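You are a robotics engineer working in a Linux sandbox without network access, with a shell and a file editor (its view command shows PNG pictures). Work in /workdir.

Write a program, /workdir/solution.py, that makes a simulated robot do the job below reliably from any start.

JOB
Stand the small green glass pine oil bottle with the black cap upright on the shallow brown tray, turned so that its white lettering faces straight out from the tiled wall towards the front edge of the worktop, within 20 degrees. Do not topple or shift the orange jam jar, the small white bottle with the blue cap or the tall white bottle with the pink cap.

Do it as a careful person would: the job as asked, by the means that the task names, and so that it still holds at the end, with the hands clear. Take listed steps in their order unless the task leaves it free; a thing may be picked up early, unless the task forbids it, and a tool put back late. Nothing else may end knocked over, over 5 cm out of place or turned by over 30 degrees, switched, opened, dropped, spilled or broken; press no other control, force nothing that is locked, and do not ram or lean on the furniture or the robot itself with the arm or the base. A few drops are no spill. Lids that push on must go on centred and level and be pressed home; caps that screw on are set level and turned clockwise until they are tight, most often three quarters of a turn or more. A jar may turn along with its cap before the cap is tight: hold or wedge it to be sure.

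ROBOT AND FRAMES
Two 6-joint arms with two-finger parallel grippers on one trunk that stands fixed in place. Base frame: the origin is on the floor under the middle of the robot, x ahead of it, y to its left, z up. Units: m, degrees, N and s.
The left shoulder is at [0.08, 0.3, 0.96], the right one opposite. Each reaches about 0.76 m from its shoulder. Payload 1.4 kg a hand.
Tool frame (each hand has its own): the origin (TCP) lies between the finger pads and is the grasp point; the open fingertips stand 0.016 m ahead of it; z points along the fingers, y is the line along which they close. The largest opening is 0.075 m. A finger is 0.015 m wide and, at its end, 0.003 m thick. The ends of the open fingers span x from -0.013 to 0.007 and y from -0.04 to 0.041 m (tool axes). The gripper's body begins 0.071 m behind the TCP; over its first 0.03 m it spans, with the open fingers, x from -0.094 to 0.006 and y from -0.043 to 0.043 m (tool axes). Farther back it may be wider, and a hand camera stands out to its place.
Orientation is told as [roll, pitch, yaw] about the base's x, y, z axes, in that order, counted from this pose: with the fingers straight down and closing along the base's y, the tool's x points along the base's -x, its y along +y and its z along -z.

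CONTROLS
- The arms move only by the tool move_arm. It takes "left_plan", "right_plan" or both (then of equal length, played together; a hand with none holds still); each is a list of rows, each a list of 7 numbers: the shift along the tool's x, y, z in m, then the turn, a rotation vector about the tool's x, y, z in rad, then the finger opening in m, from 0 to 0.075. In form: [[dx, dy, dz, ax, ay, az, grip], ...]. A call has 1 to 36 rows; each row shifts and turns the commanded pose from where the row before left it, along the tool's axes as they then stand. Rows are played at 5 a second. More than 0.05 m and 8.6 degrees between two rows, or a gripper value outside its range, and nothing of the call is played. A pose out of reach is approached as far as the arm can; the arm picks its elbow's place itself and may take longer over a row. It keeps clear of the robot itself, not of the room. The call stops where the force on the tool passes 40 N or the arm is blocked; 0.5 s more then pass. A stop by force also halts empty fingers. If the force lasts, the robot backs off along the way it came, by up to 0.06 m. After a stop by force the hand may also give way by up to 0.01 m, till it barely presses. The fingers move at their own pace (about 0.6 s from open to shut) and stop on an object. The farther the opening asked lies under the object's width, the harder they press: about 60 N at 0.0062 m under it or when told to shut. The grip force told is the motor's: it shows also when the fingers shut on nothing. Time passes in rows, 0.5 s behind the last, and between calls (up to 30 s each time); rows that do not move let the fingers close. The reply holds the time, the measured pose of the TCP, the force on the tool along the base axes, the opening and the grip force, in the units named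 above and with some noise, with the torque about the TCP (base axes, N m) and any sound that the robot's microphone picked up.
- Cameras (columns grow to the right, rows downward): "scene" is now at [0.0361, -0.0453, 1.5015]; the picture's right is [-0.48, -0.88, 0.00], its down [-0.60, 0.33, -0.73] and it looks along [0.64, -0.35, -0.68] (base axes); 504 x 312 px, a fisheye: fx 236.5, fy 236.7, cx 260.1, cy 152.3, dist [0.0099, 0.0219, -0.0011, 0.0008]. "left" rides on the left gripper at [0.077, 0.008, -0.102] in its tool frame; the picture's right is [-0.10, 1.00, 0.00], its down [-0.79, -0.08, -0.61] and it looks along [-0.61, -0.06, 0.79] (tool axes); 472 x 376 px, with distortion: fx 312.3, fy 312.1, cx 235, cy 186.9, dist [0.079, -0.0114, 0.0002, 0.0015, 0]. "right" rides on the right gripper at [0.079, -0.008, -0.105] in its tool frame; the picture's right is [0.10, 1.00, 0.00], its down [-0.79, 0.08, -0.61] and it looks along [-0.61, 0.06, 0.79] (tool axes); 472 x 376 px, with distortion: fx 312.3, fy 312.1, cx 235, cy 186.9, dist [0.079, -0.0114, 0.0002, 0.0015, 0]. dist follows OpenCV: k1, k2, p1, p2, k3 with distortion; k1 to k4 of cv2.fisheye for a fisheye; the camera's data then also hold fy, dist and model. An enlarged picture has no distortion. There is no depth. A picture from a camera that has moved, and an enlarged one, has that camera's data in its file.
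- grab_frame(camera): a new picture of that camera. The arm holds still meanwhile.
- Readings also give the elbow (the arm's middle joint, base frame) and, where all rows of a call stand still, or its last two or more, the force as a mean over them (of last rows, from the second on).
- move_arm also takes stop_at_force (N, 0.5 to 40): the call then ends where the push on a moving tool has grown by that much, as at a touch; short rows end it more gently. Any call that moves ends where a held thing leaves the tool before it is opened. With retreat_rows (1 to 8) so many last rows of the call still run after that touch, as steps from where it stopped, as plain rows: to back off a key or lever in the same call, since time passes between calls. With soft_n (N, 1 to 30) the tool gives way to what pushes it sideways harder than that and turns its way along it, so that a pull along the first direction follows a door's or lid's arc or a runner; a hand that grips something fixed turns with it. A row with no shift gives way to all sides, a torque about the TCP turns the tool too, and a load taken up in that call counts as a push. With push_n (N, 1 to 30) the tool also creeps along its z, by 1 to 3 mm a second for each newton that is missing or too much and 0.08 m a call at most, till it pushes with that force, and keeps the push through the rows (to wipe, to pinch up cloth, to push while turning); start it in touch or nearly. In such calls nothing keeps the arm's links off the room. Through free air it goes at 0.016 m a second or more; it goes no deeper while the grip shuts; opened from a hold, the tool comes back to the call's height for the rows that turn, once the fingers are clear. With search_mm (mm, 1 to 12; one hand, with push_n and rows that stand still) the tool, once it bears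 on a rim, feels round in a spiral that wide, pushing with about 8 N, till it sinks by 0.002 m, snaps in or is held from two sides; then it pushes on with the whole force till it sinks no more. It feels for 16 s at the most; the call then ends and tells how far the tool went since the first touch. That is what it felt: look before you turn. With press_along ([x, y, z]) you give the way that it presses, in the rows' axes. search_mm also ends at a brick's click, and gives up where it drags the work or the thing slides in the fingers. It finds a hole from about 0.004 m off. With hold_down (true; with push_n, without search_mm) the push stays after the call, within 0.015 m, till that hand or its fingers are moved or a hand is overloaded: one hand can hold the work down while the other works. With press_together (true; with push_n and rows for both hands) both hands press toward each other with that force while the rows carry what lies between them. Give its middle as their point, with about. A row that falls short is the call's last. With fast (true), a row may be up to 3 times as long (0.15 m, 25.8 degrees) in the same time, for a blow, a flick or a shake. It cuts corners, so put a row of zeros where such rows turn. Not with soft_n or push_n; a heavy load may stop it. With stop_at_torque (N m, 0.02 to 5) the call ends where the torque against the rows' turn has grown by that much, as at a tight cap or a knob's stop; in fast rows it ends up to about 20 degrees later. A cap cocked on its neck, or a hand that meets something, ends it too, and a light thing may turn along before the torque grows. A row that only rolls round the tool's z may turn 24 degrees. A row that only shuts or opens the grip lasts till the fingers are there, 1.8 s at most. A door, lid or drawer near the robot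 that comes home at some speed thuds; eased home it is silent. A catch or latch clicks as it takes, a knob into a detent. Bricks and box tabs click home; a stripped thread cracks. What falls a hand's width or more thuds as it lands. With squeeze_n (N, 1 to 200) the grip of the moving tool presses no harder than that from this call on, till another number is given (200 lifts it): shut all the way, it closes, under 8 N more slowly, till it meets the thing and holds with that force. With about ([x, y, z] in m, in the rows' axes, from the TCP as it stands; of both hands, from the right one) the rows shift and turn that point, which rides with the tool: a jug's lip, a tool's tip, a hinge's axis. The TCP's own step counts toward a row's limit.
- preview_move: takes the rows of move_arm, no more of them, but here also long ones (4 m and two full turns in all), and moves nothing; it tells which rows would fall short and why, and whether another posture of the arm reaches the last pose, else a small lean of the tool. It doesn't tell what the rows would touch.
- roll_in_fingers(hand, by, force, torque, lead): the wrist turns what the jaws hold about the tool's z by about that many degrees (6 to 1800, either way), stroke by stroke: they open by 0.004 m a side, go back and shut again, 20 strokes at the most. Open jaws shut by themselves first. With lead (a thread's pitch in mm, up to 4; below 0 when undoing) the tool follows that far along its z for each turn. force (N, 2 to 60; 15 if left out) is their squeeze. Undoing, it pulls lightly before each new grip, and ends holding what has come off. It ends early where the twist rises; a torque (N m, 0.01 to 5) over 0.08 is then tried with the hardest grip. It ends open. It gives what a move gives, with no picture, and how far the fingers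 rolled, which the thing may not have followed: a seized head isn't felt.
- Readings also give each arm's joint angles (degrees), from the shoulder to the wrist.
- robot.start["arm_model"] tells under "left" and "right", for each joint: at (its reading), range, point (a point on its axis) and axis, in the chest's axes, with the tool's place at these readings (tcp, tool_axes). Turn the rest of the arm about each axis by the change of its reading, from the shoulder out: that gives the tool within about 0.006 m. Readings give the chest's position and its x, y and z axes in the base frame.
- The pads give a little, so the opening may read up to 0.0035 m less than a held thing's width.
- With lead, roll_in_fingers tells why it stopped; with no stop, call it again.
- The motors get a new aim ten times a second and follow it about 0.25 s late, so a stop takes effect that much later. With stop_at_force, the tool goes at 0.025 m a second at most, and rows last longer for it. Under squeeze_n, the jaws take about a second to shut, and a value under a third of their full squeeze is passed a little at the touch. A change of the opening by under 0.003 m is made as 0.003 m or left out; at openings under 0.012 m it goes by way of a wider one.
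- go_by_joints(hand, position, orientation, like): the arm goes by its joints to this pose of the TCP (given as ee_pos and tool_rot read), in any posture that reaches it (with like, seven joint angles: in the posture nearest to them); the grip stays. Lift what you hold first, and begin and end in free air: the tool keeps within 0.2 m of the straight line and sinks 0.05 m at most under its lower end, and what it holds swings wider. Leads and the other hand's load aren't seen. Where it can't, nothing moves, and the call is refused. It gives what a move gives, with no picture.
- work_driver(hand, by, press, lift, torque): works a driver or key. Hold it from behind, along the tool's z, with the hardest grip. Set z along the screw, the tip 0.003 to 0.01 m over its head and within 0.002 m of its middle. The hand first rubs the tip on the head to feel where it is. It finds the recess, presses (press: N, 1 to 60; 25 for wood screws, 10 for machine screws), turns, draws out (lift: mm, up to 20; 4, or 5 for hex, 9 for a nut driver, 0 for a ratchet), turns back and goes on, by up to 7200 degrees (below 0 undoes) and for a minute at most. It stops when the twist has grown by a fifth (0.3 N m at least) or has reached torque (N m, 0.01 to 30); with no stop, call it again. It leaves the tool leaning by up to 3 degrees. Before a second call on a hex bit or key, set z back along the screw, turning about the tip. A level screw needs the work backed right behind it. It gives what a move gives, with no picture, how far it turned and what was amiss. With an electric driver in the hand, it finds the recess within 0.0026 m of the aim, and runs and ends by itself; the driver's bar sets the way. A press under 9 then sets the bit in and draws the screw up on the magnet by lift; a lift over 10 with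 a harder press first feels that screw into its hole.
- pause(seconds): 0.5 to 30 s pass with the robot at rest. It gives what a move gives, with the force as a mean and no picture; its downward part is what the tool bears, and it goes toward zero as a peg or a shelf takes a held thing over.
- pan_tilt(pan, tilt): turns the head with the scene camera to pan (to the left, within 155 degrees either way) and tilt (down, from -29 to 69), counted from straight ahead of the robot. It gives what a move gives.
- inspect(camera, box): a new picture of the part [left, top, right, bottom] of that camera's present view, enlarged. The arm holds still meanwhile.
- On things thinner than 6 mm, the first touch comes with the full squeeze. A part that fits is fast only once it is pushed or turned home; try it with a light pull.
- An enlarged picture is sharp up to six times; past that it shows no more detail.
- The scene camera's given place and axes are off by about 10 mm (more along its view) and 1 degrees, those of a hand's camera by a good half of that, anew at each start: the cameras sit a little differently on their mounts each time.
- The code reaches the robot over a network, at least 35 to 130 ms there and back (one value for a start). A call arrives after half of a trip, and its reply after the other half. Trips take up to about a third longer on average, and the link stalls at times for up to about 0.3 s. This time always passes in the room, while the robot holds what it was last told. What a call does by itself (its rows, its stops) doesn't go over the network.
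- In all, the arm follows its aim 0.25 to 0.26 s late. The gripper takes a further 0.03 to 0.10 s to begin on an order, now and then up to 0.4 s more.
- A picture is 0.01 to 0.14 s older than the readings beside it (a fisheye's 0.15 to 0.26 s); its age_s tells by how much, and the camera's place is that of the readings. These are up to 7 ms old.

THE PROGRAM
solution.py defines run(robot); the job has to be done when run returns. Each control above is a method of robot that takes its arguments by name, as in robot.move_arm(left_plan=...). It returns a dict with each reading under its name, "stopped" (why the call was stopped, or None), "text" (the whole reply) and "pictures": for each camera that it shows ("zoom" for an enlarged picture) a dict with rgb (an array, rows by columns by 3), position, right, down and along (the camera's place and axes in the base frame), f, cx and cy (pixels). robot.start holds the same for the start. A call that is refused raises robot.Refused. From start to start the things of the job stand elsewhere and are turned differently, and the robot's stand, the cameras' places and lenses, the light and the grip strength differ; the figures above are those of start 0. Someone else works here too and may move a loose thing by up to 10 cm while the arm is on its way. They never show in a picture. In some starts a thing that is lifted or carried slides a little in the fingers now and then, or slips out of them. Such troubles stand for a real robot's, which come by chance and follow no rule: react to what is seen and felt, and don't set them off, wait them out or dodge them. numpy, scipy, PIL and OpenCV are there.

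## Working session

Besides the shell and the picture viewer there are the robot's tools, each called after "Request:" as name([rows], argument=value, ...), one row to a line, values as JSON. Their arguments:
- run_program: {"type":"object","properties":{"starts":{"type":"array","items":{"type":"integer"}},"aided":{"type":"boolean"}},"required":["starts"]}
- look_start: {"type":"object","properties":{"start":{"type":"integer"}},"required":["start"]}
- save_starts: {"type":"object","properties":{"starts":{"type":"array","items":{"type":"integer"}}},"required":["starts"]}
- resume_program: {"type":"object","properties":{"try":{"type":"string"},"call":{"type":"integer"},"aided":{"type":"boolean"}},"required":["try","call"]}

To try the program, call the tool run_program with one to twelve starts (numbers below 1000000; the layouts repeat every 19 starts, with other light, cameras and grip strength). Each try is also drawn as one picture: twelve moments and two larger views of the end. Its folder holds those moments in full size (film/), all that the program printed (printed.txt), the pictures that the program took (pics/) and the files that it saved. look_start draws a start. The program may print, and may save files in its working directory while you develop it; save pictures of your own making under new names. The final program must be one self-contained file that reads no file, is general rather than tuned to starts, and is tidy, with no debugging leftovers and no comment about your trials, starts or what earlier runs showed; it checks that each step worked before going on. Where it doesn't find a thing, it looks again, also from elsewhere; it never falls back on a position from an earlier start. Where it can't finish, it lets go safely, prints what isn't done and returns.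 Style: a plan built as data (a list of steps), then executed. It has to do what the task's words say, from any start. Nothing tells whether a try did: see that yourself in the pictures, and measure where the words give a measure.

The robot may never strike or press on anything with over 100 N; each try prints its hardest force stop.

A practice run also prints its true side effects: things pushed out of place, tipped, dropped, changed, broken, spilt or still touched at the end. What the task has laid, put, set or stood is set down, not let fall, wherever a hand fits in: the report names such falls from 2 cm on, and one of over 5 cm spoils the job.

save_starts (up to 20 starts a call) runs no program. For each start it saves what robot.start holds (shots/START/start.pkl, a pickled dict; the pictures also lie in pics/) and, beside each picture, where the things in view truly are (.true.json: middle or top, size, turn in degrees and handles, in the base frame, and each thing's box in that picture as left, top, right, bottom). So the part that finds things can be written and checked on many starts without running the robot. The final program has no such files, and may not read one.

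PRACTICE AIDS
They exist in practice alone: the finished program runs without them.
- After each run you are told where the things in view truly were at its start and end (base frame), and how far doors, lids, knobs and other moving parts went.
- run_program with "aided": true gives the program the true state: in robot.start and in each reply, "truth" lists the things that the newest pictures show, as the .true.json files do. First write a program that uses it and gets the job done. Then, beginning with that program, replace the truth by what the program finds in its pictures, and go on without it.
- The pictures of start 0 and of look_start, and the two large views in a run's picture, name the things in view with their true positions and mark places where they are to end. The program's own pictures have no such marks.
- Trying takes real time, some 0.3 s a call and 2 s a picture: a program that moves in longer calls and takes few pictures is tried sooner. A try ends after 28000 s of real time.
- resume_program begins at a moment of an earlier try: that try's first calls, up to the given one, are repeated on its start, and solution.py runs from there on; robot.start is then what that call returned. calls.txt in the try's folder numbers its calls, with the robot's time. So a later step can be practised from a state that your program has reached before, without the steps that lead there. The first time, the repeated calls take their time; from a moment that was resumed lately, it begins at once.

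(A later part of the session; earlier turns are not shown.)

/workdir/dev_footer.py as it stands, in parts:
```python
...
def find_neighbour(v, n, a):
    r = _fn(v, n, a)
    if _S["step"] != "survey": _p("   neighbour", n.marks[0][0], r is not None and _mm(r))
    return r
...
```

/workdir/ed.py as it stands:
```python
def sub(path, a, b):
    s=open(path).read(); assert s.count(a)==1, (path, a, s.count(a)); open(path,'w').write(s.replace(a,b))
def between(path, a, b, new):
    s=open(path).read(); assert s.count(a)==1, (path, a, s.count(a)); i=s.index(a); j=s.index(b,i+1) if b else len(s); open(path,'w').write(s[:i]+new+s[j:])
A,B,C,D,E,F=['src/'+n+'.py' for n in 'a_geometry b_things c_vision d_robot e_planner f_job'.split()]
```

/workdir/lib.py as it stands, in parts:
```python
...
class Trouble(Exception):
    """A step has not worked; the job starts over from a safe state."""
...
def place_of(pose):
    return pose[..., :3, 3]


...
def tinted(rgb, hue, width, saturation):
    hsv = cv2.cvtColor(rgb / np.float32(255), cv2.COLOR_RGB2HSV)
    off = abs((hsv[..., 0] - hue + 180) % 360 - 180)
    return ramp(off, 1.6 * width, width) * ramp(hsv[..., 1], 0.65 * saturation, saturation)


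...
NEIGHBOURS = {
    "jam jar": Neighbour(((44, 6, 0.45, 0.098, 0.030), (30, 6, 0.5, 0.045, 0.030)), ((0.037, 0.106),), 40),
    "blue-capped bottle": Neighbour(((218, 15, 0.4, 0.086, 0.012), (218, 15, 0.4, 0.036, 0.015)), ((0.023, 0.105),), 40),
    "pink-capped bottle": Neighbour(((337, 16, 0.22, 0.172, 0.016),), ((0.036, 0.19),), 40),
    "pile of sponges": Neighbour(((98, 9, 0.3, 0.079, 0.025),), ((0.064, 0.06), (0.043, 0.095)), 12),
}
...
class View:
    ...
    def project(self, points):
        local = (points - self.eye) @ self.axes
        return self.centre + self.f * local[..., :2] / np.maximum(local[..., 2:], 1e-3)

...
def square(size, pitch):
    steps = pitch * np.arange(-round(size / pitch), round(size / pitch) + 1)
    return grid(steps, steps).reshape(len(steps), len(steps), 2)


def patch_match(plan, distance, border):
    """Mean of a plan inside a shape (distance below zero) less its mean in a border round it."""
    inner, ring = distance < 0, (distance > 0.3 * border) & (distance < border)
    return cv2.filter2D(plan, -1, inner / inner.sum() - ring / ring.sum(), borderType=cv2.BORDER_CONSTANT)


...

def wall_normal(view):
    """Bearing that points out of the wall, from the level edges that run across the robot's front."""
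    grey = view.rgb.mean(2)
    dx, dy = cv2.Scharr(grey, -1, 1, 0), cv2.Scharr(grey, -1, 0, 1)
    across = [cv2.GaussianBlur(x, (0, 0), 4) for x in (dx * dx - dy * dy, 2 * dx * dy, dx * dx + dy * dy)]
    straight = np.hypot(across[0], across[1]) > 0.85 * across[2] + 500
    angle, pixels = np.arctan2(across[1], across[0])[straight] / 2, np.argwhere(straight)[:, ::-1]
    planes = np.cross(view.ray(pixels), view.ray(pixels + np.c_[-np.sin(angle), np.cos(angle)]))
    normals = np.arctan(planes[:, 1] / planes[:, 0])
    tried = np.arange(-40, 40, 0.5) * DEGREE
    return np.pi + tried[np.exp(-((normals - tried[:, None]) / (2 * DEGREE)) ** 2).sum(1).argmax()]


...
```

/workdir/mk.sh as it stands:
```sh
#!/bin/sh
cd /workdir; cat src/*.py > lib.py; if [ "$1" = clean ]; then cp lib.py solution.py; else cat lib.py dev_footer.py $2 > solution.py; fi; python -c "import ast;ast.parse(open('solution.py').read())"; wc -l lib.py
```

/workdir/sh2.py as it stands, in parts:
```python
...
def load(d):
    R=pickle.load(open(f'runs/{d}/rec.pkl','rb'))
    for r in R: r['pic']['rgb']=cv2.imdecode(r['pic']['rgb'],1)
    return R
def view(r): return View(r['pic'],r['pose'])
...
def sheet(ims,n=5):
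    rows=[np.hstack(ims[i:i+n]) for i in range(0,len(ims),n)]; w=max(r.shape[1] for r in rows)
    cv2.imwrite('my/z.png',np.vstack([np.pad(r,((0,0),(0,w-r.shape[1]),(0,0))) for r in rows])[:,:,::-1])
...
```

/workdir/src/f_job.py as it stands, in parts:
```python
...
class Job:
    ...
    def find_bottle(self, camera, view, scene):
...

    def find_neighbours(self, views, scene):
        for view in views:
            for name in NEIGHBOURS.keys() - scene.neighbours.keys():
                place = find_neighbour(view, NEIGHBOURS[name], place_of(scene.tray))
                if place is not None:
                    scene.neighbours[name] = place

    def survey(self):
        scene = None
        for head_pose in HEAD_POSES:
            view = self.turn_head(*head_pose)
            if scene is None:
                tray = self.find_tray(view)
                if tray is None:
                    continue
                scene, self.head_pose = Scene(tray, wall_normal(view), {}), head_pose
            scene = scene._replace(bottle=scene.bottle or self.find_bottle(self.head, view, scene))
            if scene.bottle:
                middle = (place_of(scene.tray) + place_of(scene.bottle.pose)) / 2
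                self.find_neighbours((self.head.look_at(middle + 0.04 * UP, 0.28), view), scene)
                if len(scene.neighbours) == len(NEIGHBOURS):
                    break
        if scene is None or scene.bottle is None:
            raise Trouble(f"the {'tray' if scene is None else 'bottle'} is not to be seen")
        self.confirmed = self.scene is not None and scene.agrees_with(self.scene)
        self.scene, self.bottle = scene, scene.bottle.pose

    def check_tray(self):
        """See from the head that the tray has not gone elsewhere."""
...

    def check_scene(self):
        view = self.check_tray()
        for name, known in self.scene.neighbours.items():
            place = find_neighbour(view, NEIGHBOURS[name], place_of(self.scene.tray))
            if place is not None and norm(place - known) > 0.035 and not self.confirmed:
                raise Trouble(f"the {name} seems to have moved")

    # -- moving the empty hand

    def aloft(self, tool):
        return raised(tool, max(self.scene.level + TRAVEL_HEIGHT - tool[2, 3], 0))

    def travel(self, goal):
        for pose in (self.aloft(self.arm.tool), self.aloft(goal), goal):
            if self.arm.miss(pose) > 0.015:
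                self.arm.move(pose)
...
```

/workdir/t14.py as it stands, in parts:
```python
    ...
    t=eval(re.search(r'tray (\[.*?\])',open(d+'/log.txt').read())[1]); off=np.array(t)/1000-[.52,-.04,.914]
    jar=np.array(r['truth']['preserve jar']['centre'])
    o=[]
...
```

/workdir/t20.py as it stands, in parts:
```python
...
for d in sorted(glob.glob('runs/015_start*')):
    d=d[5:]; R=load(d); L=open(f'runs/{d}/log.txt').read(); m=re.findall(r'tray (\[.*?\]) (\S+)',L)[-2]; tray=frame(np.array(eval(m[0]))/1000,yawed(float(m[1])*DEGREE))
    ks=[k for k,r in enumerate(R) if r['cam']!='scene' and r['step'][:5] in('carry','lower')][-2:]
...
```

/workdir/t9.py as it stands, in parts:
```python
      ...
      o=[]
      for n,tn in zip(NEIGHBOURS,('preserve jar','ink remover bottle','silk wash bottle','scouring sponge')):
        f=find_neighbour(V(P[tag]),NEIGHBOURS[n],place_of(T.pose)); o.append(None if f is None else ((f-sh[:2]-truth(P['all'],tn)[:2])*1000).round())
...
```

View /workdir/runs/017_start3/film.png

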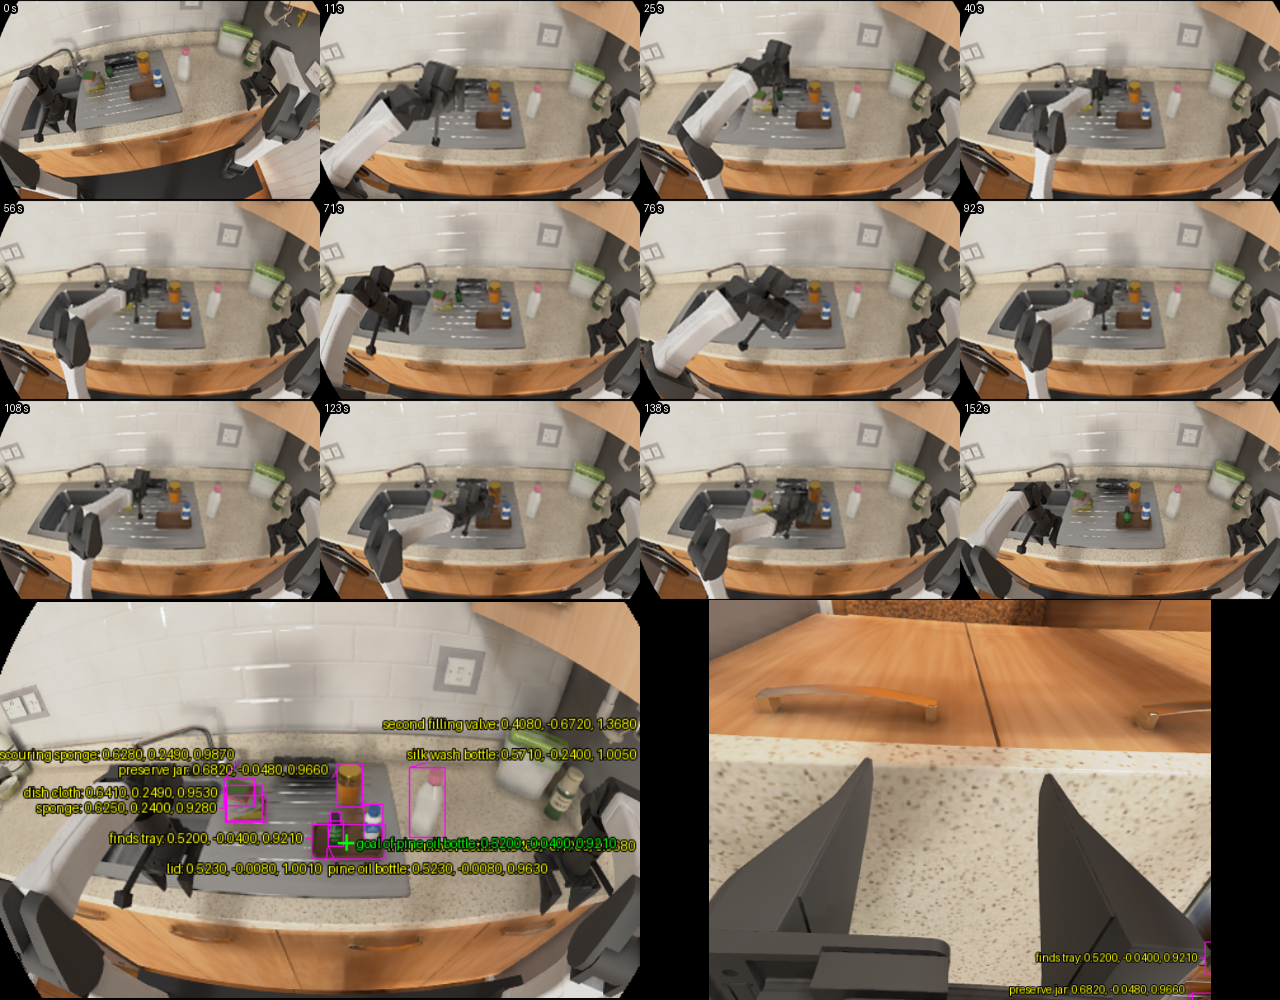

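```bash
cd /workdir && cat > t21.py <<'E'
from sh2 import *
import re,glob
NAMES={"jam jar":"preserve jar","blue-capped bottle":"ink remover bottle","pink-capped bottle":"silk wash bottle","pile of sponges":"scouring sponge"}
def fn(view, neighbour, around):
    cells, match = around[:2] + square(0.45, 0.003), 0
    for *colour, height, radius in neighbour.marks:
        plan = view.plan(tinted(view.rgb, *colour), cells, around[2] + height)
        match = match + patch_match(plan, norm(square(0.045, 0.003), axis=2) - radius, 0.012) / len(neighbour.marks)
    best = match > 0.95 * match.max()
    near = norm(cells - cells.reshape(-1, 2)[match.argmax()], axis=2) < 0.02
    return cells[best & near].mean(0), match.max()
ims=[]
for d in sorted(glob.glob('runs/01[057]_start*')):
    d=d[5:]; R=load(d); L=open(f'runs/{d}/log.txt').read(); m=re.search(r'   tray (\[.*?\]) (\S+)',L); t=np.array(eval(m[1]))/1000; o=[]
    for name in sys.argv[1:] or NAMES:
        for k in (0,3):
            v=view(R[k]); p,s=fn(v,NEIGHBOURS[name],t); e=p-t[:2]-(np.array(R[k]['truth'][NAMES[name]]['centre'][:2])-[.52,-.04])
            o.append(f"{(e*1000).round().astype(int).tolist()} {s:.2f}")
    print(d[:3],d[9:],*o,sep=' | ')
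    if len(ims)<12: 
        v=view(R[0]); c=np.int32(v.project(np.r_[t[:2]+np.array(R[0]['truth']['silk wash bottle']['centre'][:2])-[.52,-.04],t[2]+.11])); sl=np.s_[max(c[1]-90,0):c[1]+90,c[0]-50:c[0]+50]
        a=R[0]['pic']['rgb'][sl]; b=np.uint8(255*tinted(v.rgb,*NEIGHBOURS["pink-capped bottle"].marks[0][:3])[sl]); ims.append(cv2.resize(np.hstack([a,np.dstack([b]*3)]),(300,270)))
sheet(ims,6)
E
python t21.py
```

```text
010 | 1 | [1, 4] 0.62 | [3, 5] 0.63 | [-1, 1] 0.79 | [-1, 1] 0.78 | [-7, 8] 0.74 | [-16, 349] 0.05 | [-6, -2] 0.55 | [-9, -7] 0.51
010 | 11 | [6, 0] 0.62 | [6, -1] 0.63 | [-1, 1] 0.80 | [-2, 2] 0.79 | [15, -7] 0.74 | [-98, 458] 0.01 | [0, -7] 0.53 | [-3, -7] 0.48
010 | 14 | [2, -1] 0.66 | [0, -3] 0.63 | [-1, 1] 0.80 | [-3, -1] 0.79 | [11, -6] 0.74 | [-103, 62] 0.19 | [6, -6] 0.53 | [1, -8] 0.48
010 | 16 | [10, -3] 0.66 | [8, -3] 0.66 | [-3, -1] 0.80 | [-4, -2] 0.79 | [11, -7] 0.73 | [-18, 335] 0.07 | [6, -7] 0.53 | [2, -9] 0.49
010 | 17 | [-5, 0] 0.58 | [-7, 0] 0.58 | [-4, 2] 0.80 | [-4, 2] 0.79 | [14, -11] 0.73 | [-27, 422] 0.22 | [0, -7] 0.53 | [15, 13] 0.48
010 | 5 | [-3, 0] 0.61 | [-4, 0] 0.60 | [-4, 0] 0.81 | [-3, -1] 0.78 | [9, -8] 0.75 | [-7, 406] 0.01 | [4, -6] 0.53 | [0, -7] 0.49
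010 | 8 | [2, 1] 0.56 | [-2, 1] 0.58 | [-2, 0] 0.79 | [-3, -1] 0.80 | [11, -7] 0.73 | [-109, 59] 0.39 | [4, -6] 0.55 | [1, -7] 0.50
010 | 9 | [-6, 3] 0.58 | [1, 3] 0.59 | [0, 1] 0.80 | [0, 2] 0.78 | [19, -7] 0.76 | [1, 400] 0.09 | [-3, -4] 0.53 | [-7, -6] 0.49
015 | 11 | [6, 0] 0.62 | [6, -1] 0.62 | [-1, 1] 0.80 | [-1, 1] 0.79 | [15, -7] 0.74 | [-26, 344] 0.05 | [0, -7] 0.53 | [-4, -9] 0.49
015 | 19 | [-2, 4] 0.57 | [4, 2] 0.58 | [-1, 1] 0.82 | [-3, 0] 0.79 | [13, -7] 0.74 | [-4, 333] 0.06 | [-4, -3] 0.50 | [-9, -4] 0.47
015 | 20 | [5, 1] 0.61 | [6, -1] 0.62 | [-3, 0] 0.80 | [-3, -1] 0.78 | [-17, 7] 0.74 | [-21, 340] 0.04 | [1, -6] 0.53 | [-2, -8] 0.48
015 | 21 | [-6, 2] 0.61 | [-5, 2] 0.61 | [0, 2] 0.79 | [-1, 1] 0.78 | [-10, 7] 0.73 | [-116, 54] 0.68 | [-3, -5] 0.55 | [-5, -8] 0.52
015 | 22 | [-9, 1] 0.60 | [-5, 0] 0.61 | [-2, 2] 0.80 | [-3, -1] 0.79 | [-13, 6] 0.73 | [-7, 332] 0.08 | [2, -5] 0.54 | [-2, -7] 0.50
015 | 23 | [0, 1] 0.64 | [2, 1] 0.64 | [0, 2] 0.80 | [0, 2] 0.77 | [21, -8] 0.74 | [-4, 386] 0.02 | [-5, -6] 0.53 | [-7, -7] 0.50
015 | 27 | [-3, 4] 0.57 | [-7, 3] 0.60 | [-1, 2] 0.80 | [-1, 2] 0.79 | [-10, 7] 0.73 | [-104, 59] 0.41 | [-3, -3] 0.55 | [-7, -7] 0.50
015 | 28 | [-3, 3] 0.57 | [-6, 2] 0.58 | [-1, 2] 0.79 | [-1, 2] 0.77 | [21, -9] 0.75 | [4, 410] 0.04 | [-6, -7] 0.55 | [-9, -8] 0.49
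017 | 11 | [6, 0] 0.62 | [6, -1] 0.62 | [-1, 1] 0.80 | [-1, 1] 0.79 | [15, -7] 0.74 | [-26, 344] 0.05 | [0, -7] 0.53 | [-4, -9] 0.49
017 | 12 | [-3, 1] 0.58 | [-4, 1] 0.58 | [-3, 1] 0.78 | [-3, 0] 0.78 | [9, -5] 0.74 | [-115, 79] 0.10 | [3, -4] 0.54 | [-1, -6] 0.49
017 | 13 | [5, 2] 0.63 | [4, 0] 0.63 | [-1, 1] 0.81 | [-2, 0] 0.79 | [19, -7] 0.75 | [-32, 404] 0.06 | [-3, -5] 0.53 | [-7, -7] 0.49
017 | 23 | [1, 1] 0.65 | [3, 1] 0.65 | [-1, 2] 0.80 | [-2, 2] 0.78 | [20, -9] 0.74 | [-5, 389] 0.01 | [-6, -7] 0.53 | [-8, -7] 0.49
017 | 3 | [0, -1] 0.59 | [0, -1] 0.59 | [-2, 1] 0.80 | [-3, 1] 0.78 | [14, -7] 0.74 | [-18, 332] 0.06 | [4, -7] 0.52 | [0, -9] 0.48
017 | 9 | [-2, 3] 0.58 | [-2, 3] 0.58 | [0, 1] 0.80 | [-1, 1] 0.79 | [19, -8] 0.76 | [2, 405] 0.10 | [-3, -4] 0.53 | [-8, -6] 0.49
```

View /workdir/my/z.png

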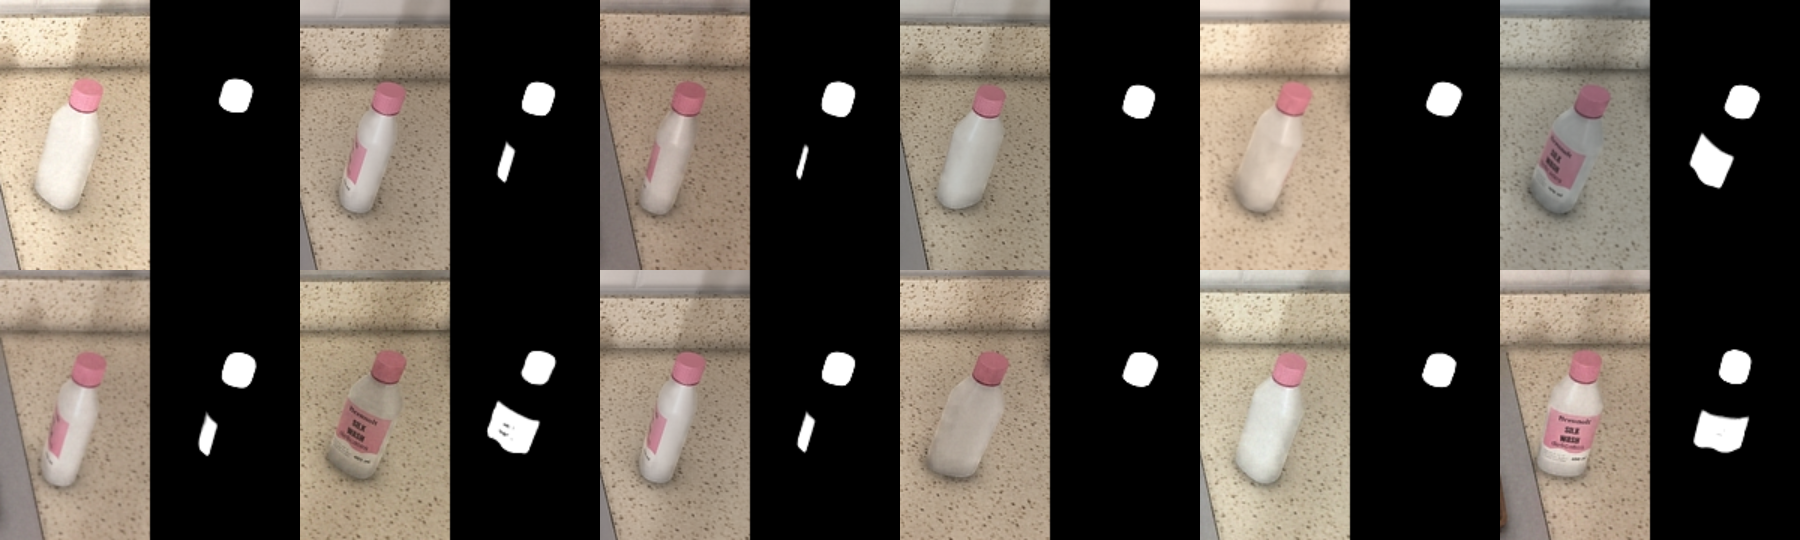

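```bash
cd /workdir && python - <<'X'
from ed import *
sub(B,"(337, 16, 0.22, 0.172, 0.016)","(337, 16, 0.22, 0.172, 0.022)")
between(F,"    def find_neighbours(","    def survey",'''    def find_neighbours(self, view, scene):
        places = {name: find_neighbour(view, looks, place_of(scene.tray)) for name, looks in NEIGHBOURS.items()}
        return {name: place for name, place in places.items() if place is not None}

''')
between(F,"            scene = scene._replace(bottle=scene.bottle or","        if scene is None or scene.bottle is None",'''            scene = scene._replace(bottle=scene.bottle or self.find_bottle(self.head, view, scene),
                                   neighbours=self.find_neighbours(view, scene) | scene.neighbours)
            if scene.bottle and len(scene.neighbours) == len(NEIGHBOURS):
                break
''')
between(F,"    def check_scene(self):","    # -- moving",'''    def check_scene(self):
        for name, place in self.find_neighbours(self.check_tray(), self.scene).items():
            if norm(place - self.scene.neighbours.get(name, place)) > 0.03 and not self.confirmed:
                raise Trouble(f"the {name} seems to have moved")

''')
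X
./mk.sh; python --version; python t21.py "pink-capped bottle" | cut -d'|' -f3 | tr '\n' '|'
```

```text
1093 lib.py
Python 3.13.15
 [8, 0] 0.66 | [10, -4] 0.66 | [1, -1] 0.66 | [-1, -1] 0.66 | [9, -7] 0.65 | [-106, 70] 0.70 | [-2, -1] 0.66 | [-108, 69] 0.65 | [10, -4] 0.66 | [6, -4] 0.65 | [-2, 0] 0.65 | [-109, 45] 0.70 | [1, -1] 0.65 | [15, -5] 0.66 | [5, 1] 0.66 | [-108, 72] 0.67 | [10, -4] 0.66 | [-117, 57] 0.67 | [11, -4] 0.65 | [14, -5] 0.66 | [4, -3] 0.66 | [-109, 69] 0.64 |
```

```bash
cd /workdir && python - <<'X'
from ed import *
sub(B,"(337, 16, 0.22, 0.172, 0.022)","(337, 16, 0.22, 0.172, 0.017)")
between(C,"    best = match > 0.95","def wall_normal",'''    if match.max() < 0.4:
        return None
    good = cells[match > 0.85 * match.max()]
    farthest = good[norm(good - view.eye[:2], axis=1).argmax()]   # labels and mirror images seem nearer
    return good[norm(good - farthest, axis=1) < 0.06].mean(0)


''')
between('t21.py',"def fn(","ims=[]","def fn(*a):\n    p=find_neighbour(*a); return (np.zeros(2) if p is None else p),0\n")
sub('t21.py',"for k in (0,3)","for k in (0,)"); sub('t21.py'," {s:.2f}","")
X
./mk.sh; python t21.py
```

```text
1095 lib.py
010 | 1 | [-1, 4] | [-1, 0] | [6, 2] | [-3, 4]
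010 | 11 | [6, 0] | [-1, 1] | [2, 0] | [6, 4]
010 | 14 | [0, -2] | [-2, 0] | [-1, -1] | [11, 4]
010 | 16 | [9, -2] | [-2, 0] | [-4, -1] | [11, 3]
010 | 17 | [-1, 0] | [-2, 0] | [-2, -1] | [5, 3]
010 | 5 | [-3, -1] | [-2, 0] | [-5, 1] | [10, 3]
010 | 8 | [0, 1] | [-2, 0] | [-2, -1] | [8, 3]
010 | 9 | [-1, 3] | [1, 0] | [8, -1] | [2, 5]
015 | 11 | [6, 0] | [-1, 1] | [2, 0] | [6, 4]
015 | 19 | [1, 3] | [-2, 0] | [-1, 3] | [4, 8]
015 | 20 | [3, 1] | [-2, 0] | [0, -1] | [7, 3]
015 | 21 | [-4, 2] | [0, 0] | [6, 1] | [1, 2]
015 | 22 | [-4, 1] | [-2, 0] | [-1, 0] | [7, 5]
015 | 23 | [-1, 2] | [1, 1] | [9, -1] | [1, 4]
015 | 27 | [-4, 4] | [1, 0] | [4, 1] | [1, 4]
015 | 28 | [-2, 2] | [0, 2] | [7, 0] | [-2, 2]
017 | 11 | [6, 0] | [-1, 1] | [2, 0] | [6, 4]
017 | 12 | [0, 1] | [-2, 0] | [-3, 1] | [8, 6]
017 | 13 | [1, 2] | [-1, 0] | [4, 1] | [3, 5]
017 | 23 | [-1, 2] | [-1, 1] | [5, 1] | [-1, 4]
017 | 3 | [0, -1] | [-2, 0] | [0, -1] | [10, 3]
017 | 9 | [-1, 3] | [1, 0] | [4, 1] | [2, 5]
```

```bash
cd /workdir && ls && cat mk.sh && wc -l src/* && cat src/a_geometry.py
```

```text
base.py
dev_footer.py
dist.py
ed.py
kin.py
lib.py
mk.sh
my
pics
rep.py
runs
sh2.py
shots
show.py
solution.py
src
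start0
t1.py
t10.py
t11.py
t12.py
t13.py
t14.py
t15.py
t16.py
t17.py
t18.py
t19.py
t2.py
t20.py
t21.py
t3.py
t4.py
t5.py
t6.py
t7.py
t8.py
t9.py
tab.py
v2.py
vis.py
x_exp.py
x_stop.py
#!/bin/sh
cd /workdir; cat src/*.py > lib.py; if [ "$1" = clean ]; then cp lib.py solution.py; else cat lib.py dev_footer.py $2 > solution.py; fi; python -c "import ast;ast.parse(open('solution.py').read())"; wc -l lib.py
  101 src/a_geometry.py
   52 src/b_things.py
  278 src/c_vision.py
  195 src/d_robot.py
  138 src/e_planner.py
  331 src/f_job.py
 1095 total
"""Stand the pine oil bottle upright on the tray with its lettering facing out from the wall.

The head camera finds the tray, the bottle and their neighbours. The hand camera then ties the
arm's readings to what the head saw, steers the grasp and watches the bottle while it is carried.
Poses are 4 x 4 matrices in the base frame; a bottle's origin is its foot, z its axis and x points
through the middle of its lettering.
"""
from typing import NamedTuple

import cv2
import numpy as np
from numpy.linalg import inv, norm
from scipy.spatial.transform import Rotation

UP = np.array([0.0, 0.0, 1.0])
DEGREE = np.pi / 180


class Trouble(Exception):
    """A step has not worked; the job starts over from a safe state."""


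# ---------------------------------------------------------------- geometry

def unit(vector):
    return vector / norm(vector, axis=-1, keepdims=True)


def ramp(value, low, high):
    return np.clip((value - low) / (high - low), 0, 1)


def wrap(angle):
    return (angle + np.pi) % (2 * np.pi) - np.pi


def grid(*axes):
    return np.stack(np.meshgrid(*axes, indexing="ij"), -1).reshape(-1, len(axes))


def spin(vector):
    vector = np.asarray(vector, float)
    return Rotation.from_rotvec(vector.reshape(-1, 3)).as_matrix().reshape(vector.shape + (3,))


def unspin(turn):
    return Rotation.from_matrix(turn.reshape(-1, 3, 3)).as_rotvec().reshape(turn.shape[:-1])


def yawed(angle):
    return spin(np.multiply.outer(angle, UP))


def bearing(vector):
    return np.arctan2(vector[..., 1], vector[..., 0])


def frame(place=(0, 0, 0), turn=np.eye(3)):
    pose = np.zeros(np.broadcast_shapes(np.shape(place)[:-1], turn.shape[:-2]) + (4, 4))
    pose[..., :3, :3], pose[..., :3, 3], pose[..., 3, 3] = turn, place, 1
    return pose


def place_of(pose):
    return pose[..., :3, 3]


def turn_of(pose):
    return pose[..., :3, :3]


def apply(pose, points):
    return points @ np.swapaxes(turn_of(pose), -1, -2) + place_of(pose)[..., None, :]


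def difference(goal, pose):
    """Shift and rotation vector, in base axes, that take pose to goal."""
    return np.concatenate([place_of(goal) - place_of(pose), unspin(turn_of(goal) @ np.swapaxes(turn_of(pose), -1, -2))], -1)


def moved(pose, change):
    return frame(place_of(pose) + change[..., :3], spin(change[..., 3:]) @ turn_of(pose))


def pointing(heading, tilt):
    """Tool axes for fingers that lean from straight down towards a heading and close level."""
    return yawed(heading) @ spin([0, -tilt, 0]) @ np.diag([-1.0, 1.0, -1.0])


def drawn_back(tool, back, up):
    """The tool pose moved level against its heading, and up."""
    return frame(place_of(tool) - back * unit(tool[..., :3, 2] * [1, 1, 0]) + up * UP, turn_of(tool))


def rings(*profile, core=(0, 0)):
    """Points on a solid given by (height, radius) pairs, round a rectangle with these half sides."""
    angles = (np.arange(48) + 0.5) * np.pi / 24
    ring = np.c_[np.cos(angles), np.sin(angles)]
    return np.vstack([np.c_[radius * ring + np.sign(ring) * core, np.full(48, height)] for height, radius in profile])
```

```bash
cd /workdir && cat src/b_things.py src/c_vision.py
```

```text
# ---------------------------------------------------------------- what the things look like

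def greenness(rgb):
    r, g, b = np.moveaxis(rgb, -1, 0)
    return ramp(np.minimum(g - 0.75 * r - 0.25 * b, g - b) / (g + 10), 0.04, 0.2)


def darkness(rgb):
    return ramp(rgb.max(-1), 140, 70)


def glassiness(rgb):
    return np.maximum(greenness(rgb), 0.7 * darkness(rgb))


def brownness(rgb):
    r, g, b = np.moveaxis(rgb, -1, 0) + 3
    return ramp((r - b) / r, 0.12, 0.3) * ramp((r - g) / r, 0.08, 0.18) * ramp((r - b) / r, 0.8, 0.68)


def tinted(rgb, hue, width, saturation):
    hsv = cv2.cvtColor(rgb / np.float32(255), cv2.COLOR_RGB2HSV)
    off = abs((hsv[..., 0] - hue + 180) % 360 - 180)
    return ramp(off, 1.6 * width, width) * ramp(hsv[..., 1], 0.65 * saturation, saturation)


class Neighbour(NamedTuple):
    marks: tuple     # coloured discs: hue, its width, least saturation, height, radius
    bulk: tuple      # upright cylinders that hold it: radius, height
    care: float      # how much it matters not to touch it


RADIUS = 0.0185
BOTTLE = (  # convex parts: points, colour, number of outline points
    (rings((0.0, 0.0165), (0.002, RADIUS), (0.059, RADIUS), (0.062, 0.0172), (0.0695, 0.009)), glassiness, 90),
    (rings((0.069, 0.0105), (0.075, 0.0105)), darkness, 0),
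    (rings((0.0745, 0.0104), (0.0915, 0.0104), (0.093, 0.0089)), darkness, 36))
WORDS = (  # the lettering: lower and upper height, left and right end in degrees
    (0.0528, 0.0577, -51, 51),
    (0.0362, 0.0436, -50, 7), (0.0362, 0.0436, 14, 50),
    (0.0207, 0.0263, -25, -3), (0.0207, 0.0263, 3, 25))
TRAY = ((rings((0.0005, 0.012), (0.009, 0.016), (0.013, 0.016), (0.014, 0.015), core=(0.072, 0.0368)), brownness, 160),)
TRAY_OUTSIDE, TRAY_INSIDE = np.array([0.088, 0.053]), np.array([0.079, 0.044])
TRAY_FLOOR, TRAY_RIM = 0.004, 0.014
NEIGHBOURS = {
    "jam jar": Neighbour(((44, 6, 0.45, 0.098, 0.030), (30, 6, 0.5, 0.045, 0.030)), ((0.037, 0.106),), 40),
    "blue-capped bottle": Neighbour(((218, 15, 0.4, 0.086, 0.012), (218, 15, 0.4, 0.036, 0.015)), ((0.023, 0.105),), 40),
    "pink-capped bottle": Neighbour(((337, 16, 0.22, 0.172, 0.017),), ((0.036, 0.19),), 40),
    "pile of sponges": Neighbour(((98, 9, 0.3, 0.079, 0.025),), ((0.064, 0.06), (0.043, 0.095)), 12),
}


# ---------------------------------------------------------------- finding things in a picture

LEGIBLE = 0.5
TRIALS = np.vstack([np.zeros(6), np.random.default_rng(0).standard_normal((12000, 6))])


class Fit(NamedTuple):
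    pose: np.ndarray
    quality: float           # share of the outline that lies on edges
    certainty: np.ndarray    # inverse covariance of the pose's shift and turn
    lettering: float = 0.0   # how well the words match


def camera_pose(picture):
    axes = np.transpose([picture["right"], picture["down"], picture["along"]])
    return frame(picture["position"], spin(unspin(axes)))


class View:
    """An undistorted picture, freed of its colour cast, with the pose that it was taken from."""

    def __init__(self, picture, pose):
        self.eye, self.axes = place_of(pose), turn_of(pose)
        self.f, self.centre = picture["f"], np.array([picture["cx"], picture["cy"]])
        rgb = cv2.GaussianBlur(picture["rgb"].astype(np.float32), (0, 0), 0.8)
        pixels = rgb[::4, ::4].reshape(-1, 3)
        top = pixels.max(1)
        grey = pixels[(top > 70) & (top < 250) & (pixels.min(1) > 0.68 * top)]
        self.rgb = rgb / np.float32(np.median(grey / grey.mean(1, keepdims=True), 0) if len(grey) > 100 else 1)

    def project(self, points):
        local = (points - self.eye) @ self.axes
        return self.centre + self.f * local[..., :2] / np.maximum(local[..., 2:], 1e-3)

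    def ray(self, pixels):
        flat = (pixels - self.centre) / self.f
        return unit(np.concatenate([flat, np.ones_like(flat[..., :1])], -1) @ self.axes.T)

    def middle(self):
        """A point that shows in the middle of the picture."""
        return self.eye + self.ray(np.array(self.rgb.shape[1::-1]) / 2)

    def on_level(self, point, level):
        """Where the line of sight through a point meets a level."""
        sight = point - self.eye
        return self.eye + sight * (level - self.eye[2]) / sight[2]

    def shows(self, pixels):
        return ((pixels > 2) & (pixels < np.array(self.rgb.shape[1::-1]) - 3)).all(-1)

    def sample(self, image, pixels):
        return cv2.remap(image, pixels.astype(np.float32), None, cv2.INTER_LINEAR, borderMode=cv2.BORDER_REPLICATE)

    def plan(self, image, cells, level):
        """A one-channel image of this view, laid out on a square of level cells."""
        pixels = self.project(np.dstack([cells, np.full(cells.shape[:2], level)]))
        return self.sample(image, pixels) * self.shows(pixels)


def square(size, pitch):
    steps = pitch * np.arange(-round(size / pitch), round(size / pitch) + 1)
    return grid(steps, steps).reshape(len(steps), len(steps), 2)


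def patch_match(plan, distance, border):
    """Mean of a plan inside a shape (distance below zero) less its mean in a border round it."""
    inner, ring = distance < 0, (distance > 0.3 * border) & (distance < border)
    return cv2.filter2D(plan, -1, inner / inner.sum() - ring / ring.sum(), borderType=cv2.BORDER_CONSTANT)


def distinct(view, poses, scores, apart):
    """The poses by falling score, without those that lie near the line of sight to a better one."""
    kept = []
    for index in np.argsort(scores)[::-1]:
        sight = place_of(poses[index]) - view.eye
        if all(norm(np.cross(sight, unit(place_of(other) - view.eye))) > apart for other in kept):
            kept.append(poses[index])
    return kept


def guess_trays(view, levels):
    """Rough poses of dull brown patches of the tray's shape on these levels, the likeliest first."""
    red, blue = view.rgb[..., 0] + 1, view.rgb[..., 2]
    brown = brownness(view.rgb) * ramp(blue / red, 0.42, 0.52) * ramp(red / np.percentile(red, 70), 0.95, 0.75)
    turns, scores, poses = yawed(np.arange(0, 180, 10) * DEGREE), [], []
    shapes = [(abs(square(0.12, 0.005) @ turn[:2, :2]) - TRAY_OUTSIDE).max(2) for turn in turns]
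    for level in levels:
        cells = view.on_level(view.middle(), level)[:2] + square(0.5, 0.005)
        plan = view.plan(brown, cells, level + TRAY_RIM)
        matches = np.array([patch_match(plan, shape, 0.02) for shape in shapes])
        match = matches.max(0)
        peaks = (match > 0.25) & (match == cv2.dilate(match, np.ones((21, 21))))
        scores += list(match[peaks])
        poses += list(frame(np.c_[cells[peaks], np.full(peaks.sum(), level)], turns[matches.argmax(0)[peaks]]))
    return distinct(view, poses, scores, 0.1)


def find_neighbour(view, neighbour, around):
    """Where a neighbour stands on the level of a point near it, or None."""
    cells, match = around[:2] + square(0.45, 0.003), 0
    for *colour, height, radius in neighbour.marks:
        plan = view.plan(tinted(view.rgb, *colour), cells, around[2] + height)
        match = match + patch_match(plan, norm(square(0.045, 0.003), axis=2) - radius, 0.012) / len(neighbour.marks)
    if match.max() < 0.4:
        return None
    good = cells[match > 0.85 * match.max()]
    farthest = good[norm(good - view.eye[:2], axis=1).argmax()]   # labels and mirror images seem nearer
    return good[norm(good - farthest, axis=1) < 0.06].mean(0)


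def wall_normal(view):
    """Bearing that points out of the wall, from the level edges that run across the robot's front."""
    grey = view.rgb.mean(2)
    dx, dy = cv2.Scharr(grey, -1, 1, 0), cv2.Scharr(grey, -1, 0, 1)
    across = [cv2.GaussianBlur(x, (0, 0), 4) for x in (dx * dx - dy * dy, 2 * dx * dy, dx * dx + dy * dy)]
    straight = np.hypot(across[0], across[1]) > 0.85 * across[2] + 500
    angle, pixels = np.arctan2(across[1], across[0])[straight] / 2, np.argwhere(straight)[:, ::-1]
    planes = np.cross(view.ray(pixels), view.ray(pixels + np.c_[-np.sin(angle), np.cos(angle)]))
    normals = np.arctan(planes[:, 1] / planes[:, 0])
    tried = np.arange(-40, 40, 0.5) * DEGREE
    return np.pi + tried[np.exp(-((normals - tried[:, None]) / (2 * DEGREE)) ** 2).sum(1).argmax()]


def guess_bottles(view, near, scales, turns=(np.eye(3),)):
    """Rough poses of green bodies with a dark cap, at about the distance of a point, the likeliest first."""
    green = greenness(view.rgb)
    deep = green * ramp(view.rgb[..., 1] - 1.15 * view.rgb[..., 0], -10, 10)
    layers = cv2.GaussianBlur(np.dstack([green, deep, darkness(view.rgb) * (1 - green)]), (0, 0), 1.5)
    spots = np.argwhere(cv2.blur(deep, (5, 5)) > 0.5)[:, ::-1]
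    if not len(spots):
        return []
    rays = view.ray(spots[::len(spots) // 1000 + 1])
    body = np.linspace(-0.026, 0.026, 5)
    probes = ((grid(body, (-0.015, -0.006, 0.006, 0.015)), 1, 0.625), (grid(body, (-0.022, 0.022)), 0, -0.5),
              (grid((0.032,), (-0.011, 0.011)), 0, 0.125), (grid((0.048, 0.056), (-0.006, 0.006)), 2, 0.25))
    scores, poses = [], []
    for turn in turns:
        axis = turn[:, 2]
        side = unit(np.cross(rays, axis))
        for scale in scales:
            middles, score = view.eye + scale * norm(near - view.eye) * rays, 0
            for marks, layer, weight in probes:
                pixels = view.project(middles[:, None] + marks[:, :1] * axis + marks[:, 1:] * side[:, None])
                score = score + weight * (view.sample(layers, pixels)[..., layer] * view.shows(pixels)).mean(1)
            scores.append(score)
            poses.append(frame(middles - 0.03 * axis, turn))
    scores, poses = np.array(scores), np.array(poses)
    best = scores.argmax(0)[scores.max(0) > 0.4], np.flatnonzero(scores.max(0) > 0.4)
    return distinct(view, poses[best], scores[best], 0.05)


def outline(view, parts, pose):
    """For each part: points on its outline that no other part covers, their normals in the picture, its colour."""
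    solids = [apply(pose, points) for points, _, _ in parts]
    shadows = [view.project(points).astype(np.float32) for points in solids]
    hulls = [cv2.convexHull(pixels, returnPoints=False).ravel() for pixels in shadows]
    for k, (_, colour, count) in enumerate(parts):
        if not count:
            continue
        hull = np.r_[hulls[k], hulls[k][0]]
        sides = np.diff(shadows[k][hull], axis=0)
        length = np.r_[0, np.cumsum(norm(sides, axis=1))]
        at = (np.arange(count) + 0.5) * length[-1] / count
        rim = np.transpose([np.interp(at, length, values) for values in solids[k][hull].T])
        normals = unit(sides[np.searchsorted(length, at) - 1, ::-1] * [1, -1])
        others = [shadows[j][hulls[j]] for j in range(len(parts)) if j != k]
        free = [all(cv2.pointPolygonTest(other, tuple(pixel), False) < 0 for other in others)
                for pixel in view.project(rim) + 2 * normals]
        if any(free):
            yield rim[free], normals[free], colour


def edge_table(view, pixels, normals, colour, reach):
    """For each step along each normal: how well an edge with the colour inside it fits there, and its exact offset."""
    steps = np.arange(-reach, reach + 1)
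    lines = pixels[:, None] + np.arange(-reach - 7, reach + 8)[:, None] * normals[:, None]
    rgb = np.mean([view.sample(view.rgb, lines + aside * normals[:, None, ::-1] * [1, -1]) for aside in (-1.5, 0, 1.5)], 0)

    def shifted(values, by):
        return values[:, 7 + by:7 + by + len(steps)]

    tint = colour(rgb)
    inside, outside = (np.mean([shifted(tint, by) for by in span], 0) for span in (range(-7, -1), range(2, 8)))
    before, slope, after = (norm(shifted(rgb, by + 1) - shifted(rgb, by - 1), axis=2) for by in (-1, 0, 1))
    contrast = slope / (slope + 6 + 0.15 * shifted(rgb, 0).mean(2))
    mirrored = ramp(normals @ unit(view.axes[2, :2]), -0.3, -0.7)[:, None]   # the steel mirrors things below them
    score = (slope >= np.maximum(before, after)) * contrast * inside * (1 - 0.6 * np.maximum(outside, mirrored))
    fine = np.clip(0.5 * (after - before) / np.maximum(2 * slope - before - after, 1e-3), -0.5, 0.5)
    return np.minimum(2 * score, 1) * view.shows(pixels)[:, None], steps + fine


def fit_outline(view, parts, start, slack, reaches=(32, 24, 16, 10, 6, 4, 4)):
    """Move a pose till its outline lies on edges. slack: how far it may shift and turn, in its own axes."""
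    own = np.kron(np.eye(2), turn_of(start))
    stiffness, change = own / np.square(slack) @ own.T, np.zeros(6)
    for reach in reaches:
        pose = moved(start, change)
        found = [(rim, normals, *edge_table(view, view.project(rim), normals, colour, reach))
                 for rim, normals, colour in outline(view, parts, pose)]
        rim, normals, score, offsets = (np.concatenate(column) for column in zip(*found))
        pull = 1e5 * ((view.project(rim + 1e-5 * np.eye(3)[:, None]) - view.project(rim)) * normals).sum(2).T
        jacobian = np.c_[pull, np.cross(rim - place_of(pose), pull)]
        each, steps, blur = np.arange(len(rim)), np.arange(-reach, reach + 1), max(reach / 8, 1.2)

        votes = (score[:, None] * np.exp(-0.5 * ((steps[:, None] - steps) / blur) ** 2)).max(2)
        trials = TRIALS @ np.linalg.cholesky(inv(jacobian.T @ jacobian / len(rim) / (reach / 4) ** 2 + stiffness)).T
        hits = np.clip(np.rint(trials @ jacobian.T), -reach, reach).astype(int) + reach
        strain = 0.5 * ((change + trials) @ stiffness * (change + trials)).sum(1)
        step = trials[(votes[each, hits].sum(1) - strain).argmax()]

        for _ in range(4):
            nearness = score * np.exp(-0.5 * ((offsets - (jacobian @ step)[:, None]) / blur) ** 2)
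            weighted = jacobian.T * nearness.max(1) / (2 * blur) ** 2
            certainty = weighted @ jacobian
            step = inv(certainty + stiffness) @ (weighted @ offsets[each, nearness.argmax(1)] - stiffness @ change)
        change = change + step
    return Fit(moved(start, change), nearness.max(1).mean(), certainty)


def read_lettering(view, pose, reach):
    """Match the words all round the bottle and up to reach along it. Gives the score and the pose that they imply."""
    pitch, lowest, rows = 0.0005, 0.016, 90
    slides, angles = round(reach / pitch), np.arange(-180, 180, 2) * DEGREE
    normals = np.c_[np.cos(angles), np.sin(angles)] @ pose[:3, :2].T
    heights = lowest + pitch * np.arange(-slides, rows + slides)
    points = place_of(pose) + RADIUS * normals + heights[:, None, None] * pose[:3, 2]
    pixels = view.project(points)
    facing = np.float32(ramp((normals * unit(view.eye - points)).sum(2), 0.3, 0.6) * view.shows(pixels))
    shade = np.log(view.sample(view.rgb, pixels) @ np.float32([0.5, 0.2, 0.3]) + 12)
    ink = cv2.GaussianBlur(np.minimum(cv2.morphologyEx(shade, cv2.MORPH_TOPHAT, np.ones((21, 1))), 0.5), (0, 0), 1.5)
    words = np.zeros((rows, 71), np.float32)
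    for low, high, left, right in WORDS:
        words[round((low - lowest) / pitch):round((high - lowest) / pitch), round(35 + left / 2):round(36 + right / 2)] = 1
    words, blank = cv2.GaussianBlur(words, (0, 0), 1), np.ones_like(words)

    def total(image, mask):
        return cv2.matchTemplate(np.pad(image * facing, ((0, 0), (35, 35)), "wrap"), mask, cv2.TM_CCORR)

    area, all_ink, all_words = total(1, blank) + 1, total(ink, blank), total(1, words)
    scatter = (total(ink ** 2, blank) - all_ink ** 2 / area + 4) * (total(1, words ** 2) - all_words ** 2 / area + 60)
    score = (total(ink, words) - all_ink * all_words / area) / np.sqrt(scatter)
    row, column = np.unravel_index(score.argmax(), score.shape)
    return score.max(), pose @ frame((row - slides) * pitch * UP, yawed(angles[column]))


def fit_bottle(view, starts, shift, lean):
    """The best fit of outline and lettering from these rough poses, or None if none looks like the bottle."""
    fits = []
    for start in starts:
        fit = fit_outline(view, BOTTLE, start, (shift, shift, shift, lean, lean, 1e-3))
        score, pose = read_lettering(view, fit.pose, 0.025)
        if score > LEGIBLE:
            fit = fit_outline(view, BOTTLE, pose, (shift, shift, 5e-4, lean, lean, 1e-3), (16, 10, 6, 4, 4))
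            score, pose = read_lettering(view, fit.pose, 0.002)
        if score > LEGIBLE:
            fit = fit._replace(pose=frame(place_of(fit.pose), turn_of(pose)), lettering=score)
        if fit.quality + fit.lettering / 4 > 0.48:
            fits.append(fit)
    return max(fits, key=lambda fit: fit.quality + fit.lettering / 4, default=None)


def locate_camera(view, tips):
    """Where a hand camera truly is, judged by the two dark fingertips at known points, or None if they don't show."""
    sights = []
    for left, top in np.rint(view.project(tips) - 40).astype(int):
        patch = view.rgb[top:top + 80, left:left + 80].mean(2)
        dark, light = np.percentile(patch, [5, 70])
        labels = cv2.connectedComponents(np.uint8(patch < 0.45 * dark + 0.55 * light))[1]
        finger = np.argwhere(labels == np.bincount(labels[-1], minlength=2)[1:].argmax() + 1)[:, ::-1]
        if light < 1.7 * dark or not 200 < len(finger) < 2600 or finger[:, 1].min() < 3:
            return None
        end = finger[finger[:, 1] <= finger[:, 1].min() + 3]
        ray = view.ray(np.array([left + end[:, 0].mean(), top + end[:, 1].min() - 0.5]))
        sights.append(np.eye(3) - np.outer(ray, ray))
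    eye = inv(sum(sights)) @ sum(sight @ tip for sight, tip in zip(sights, tips))
    return eye if norm(sights[0] @ (eye - tips[0])) < 0.0015 and norm(eye - view.eye) < 0.022 else None
```

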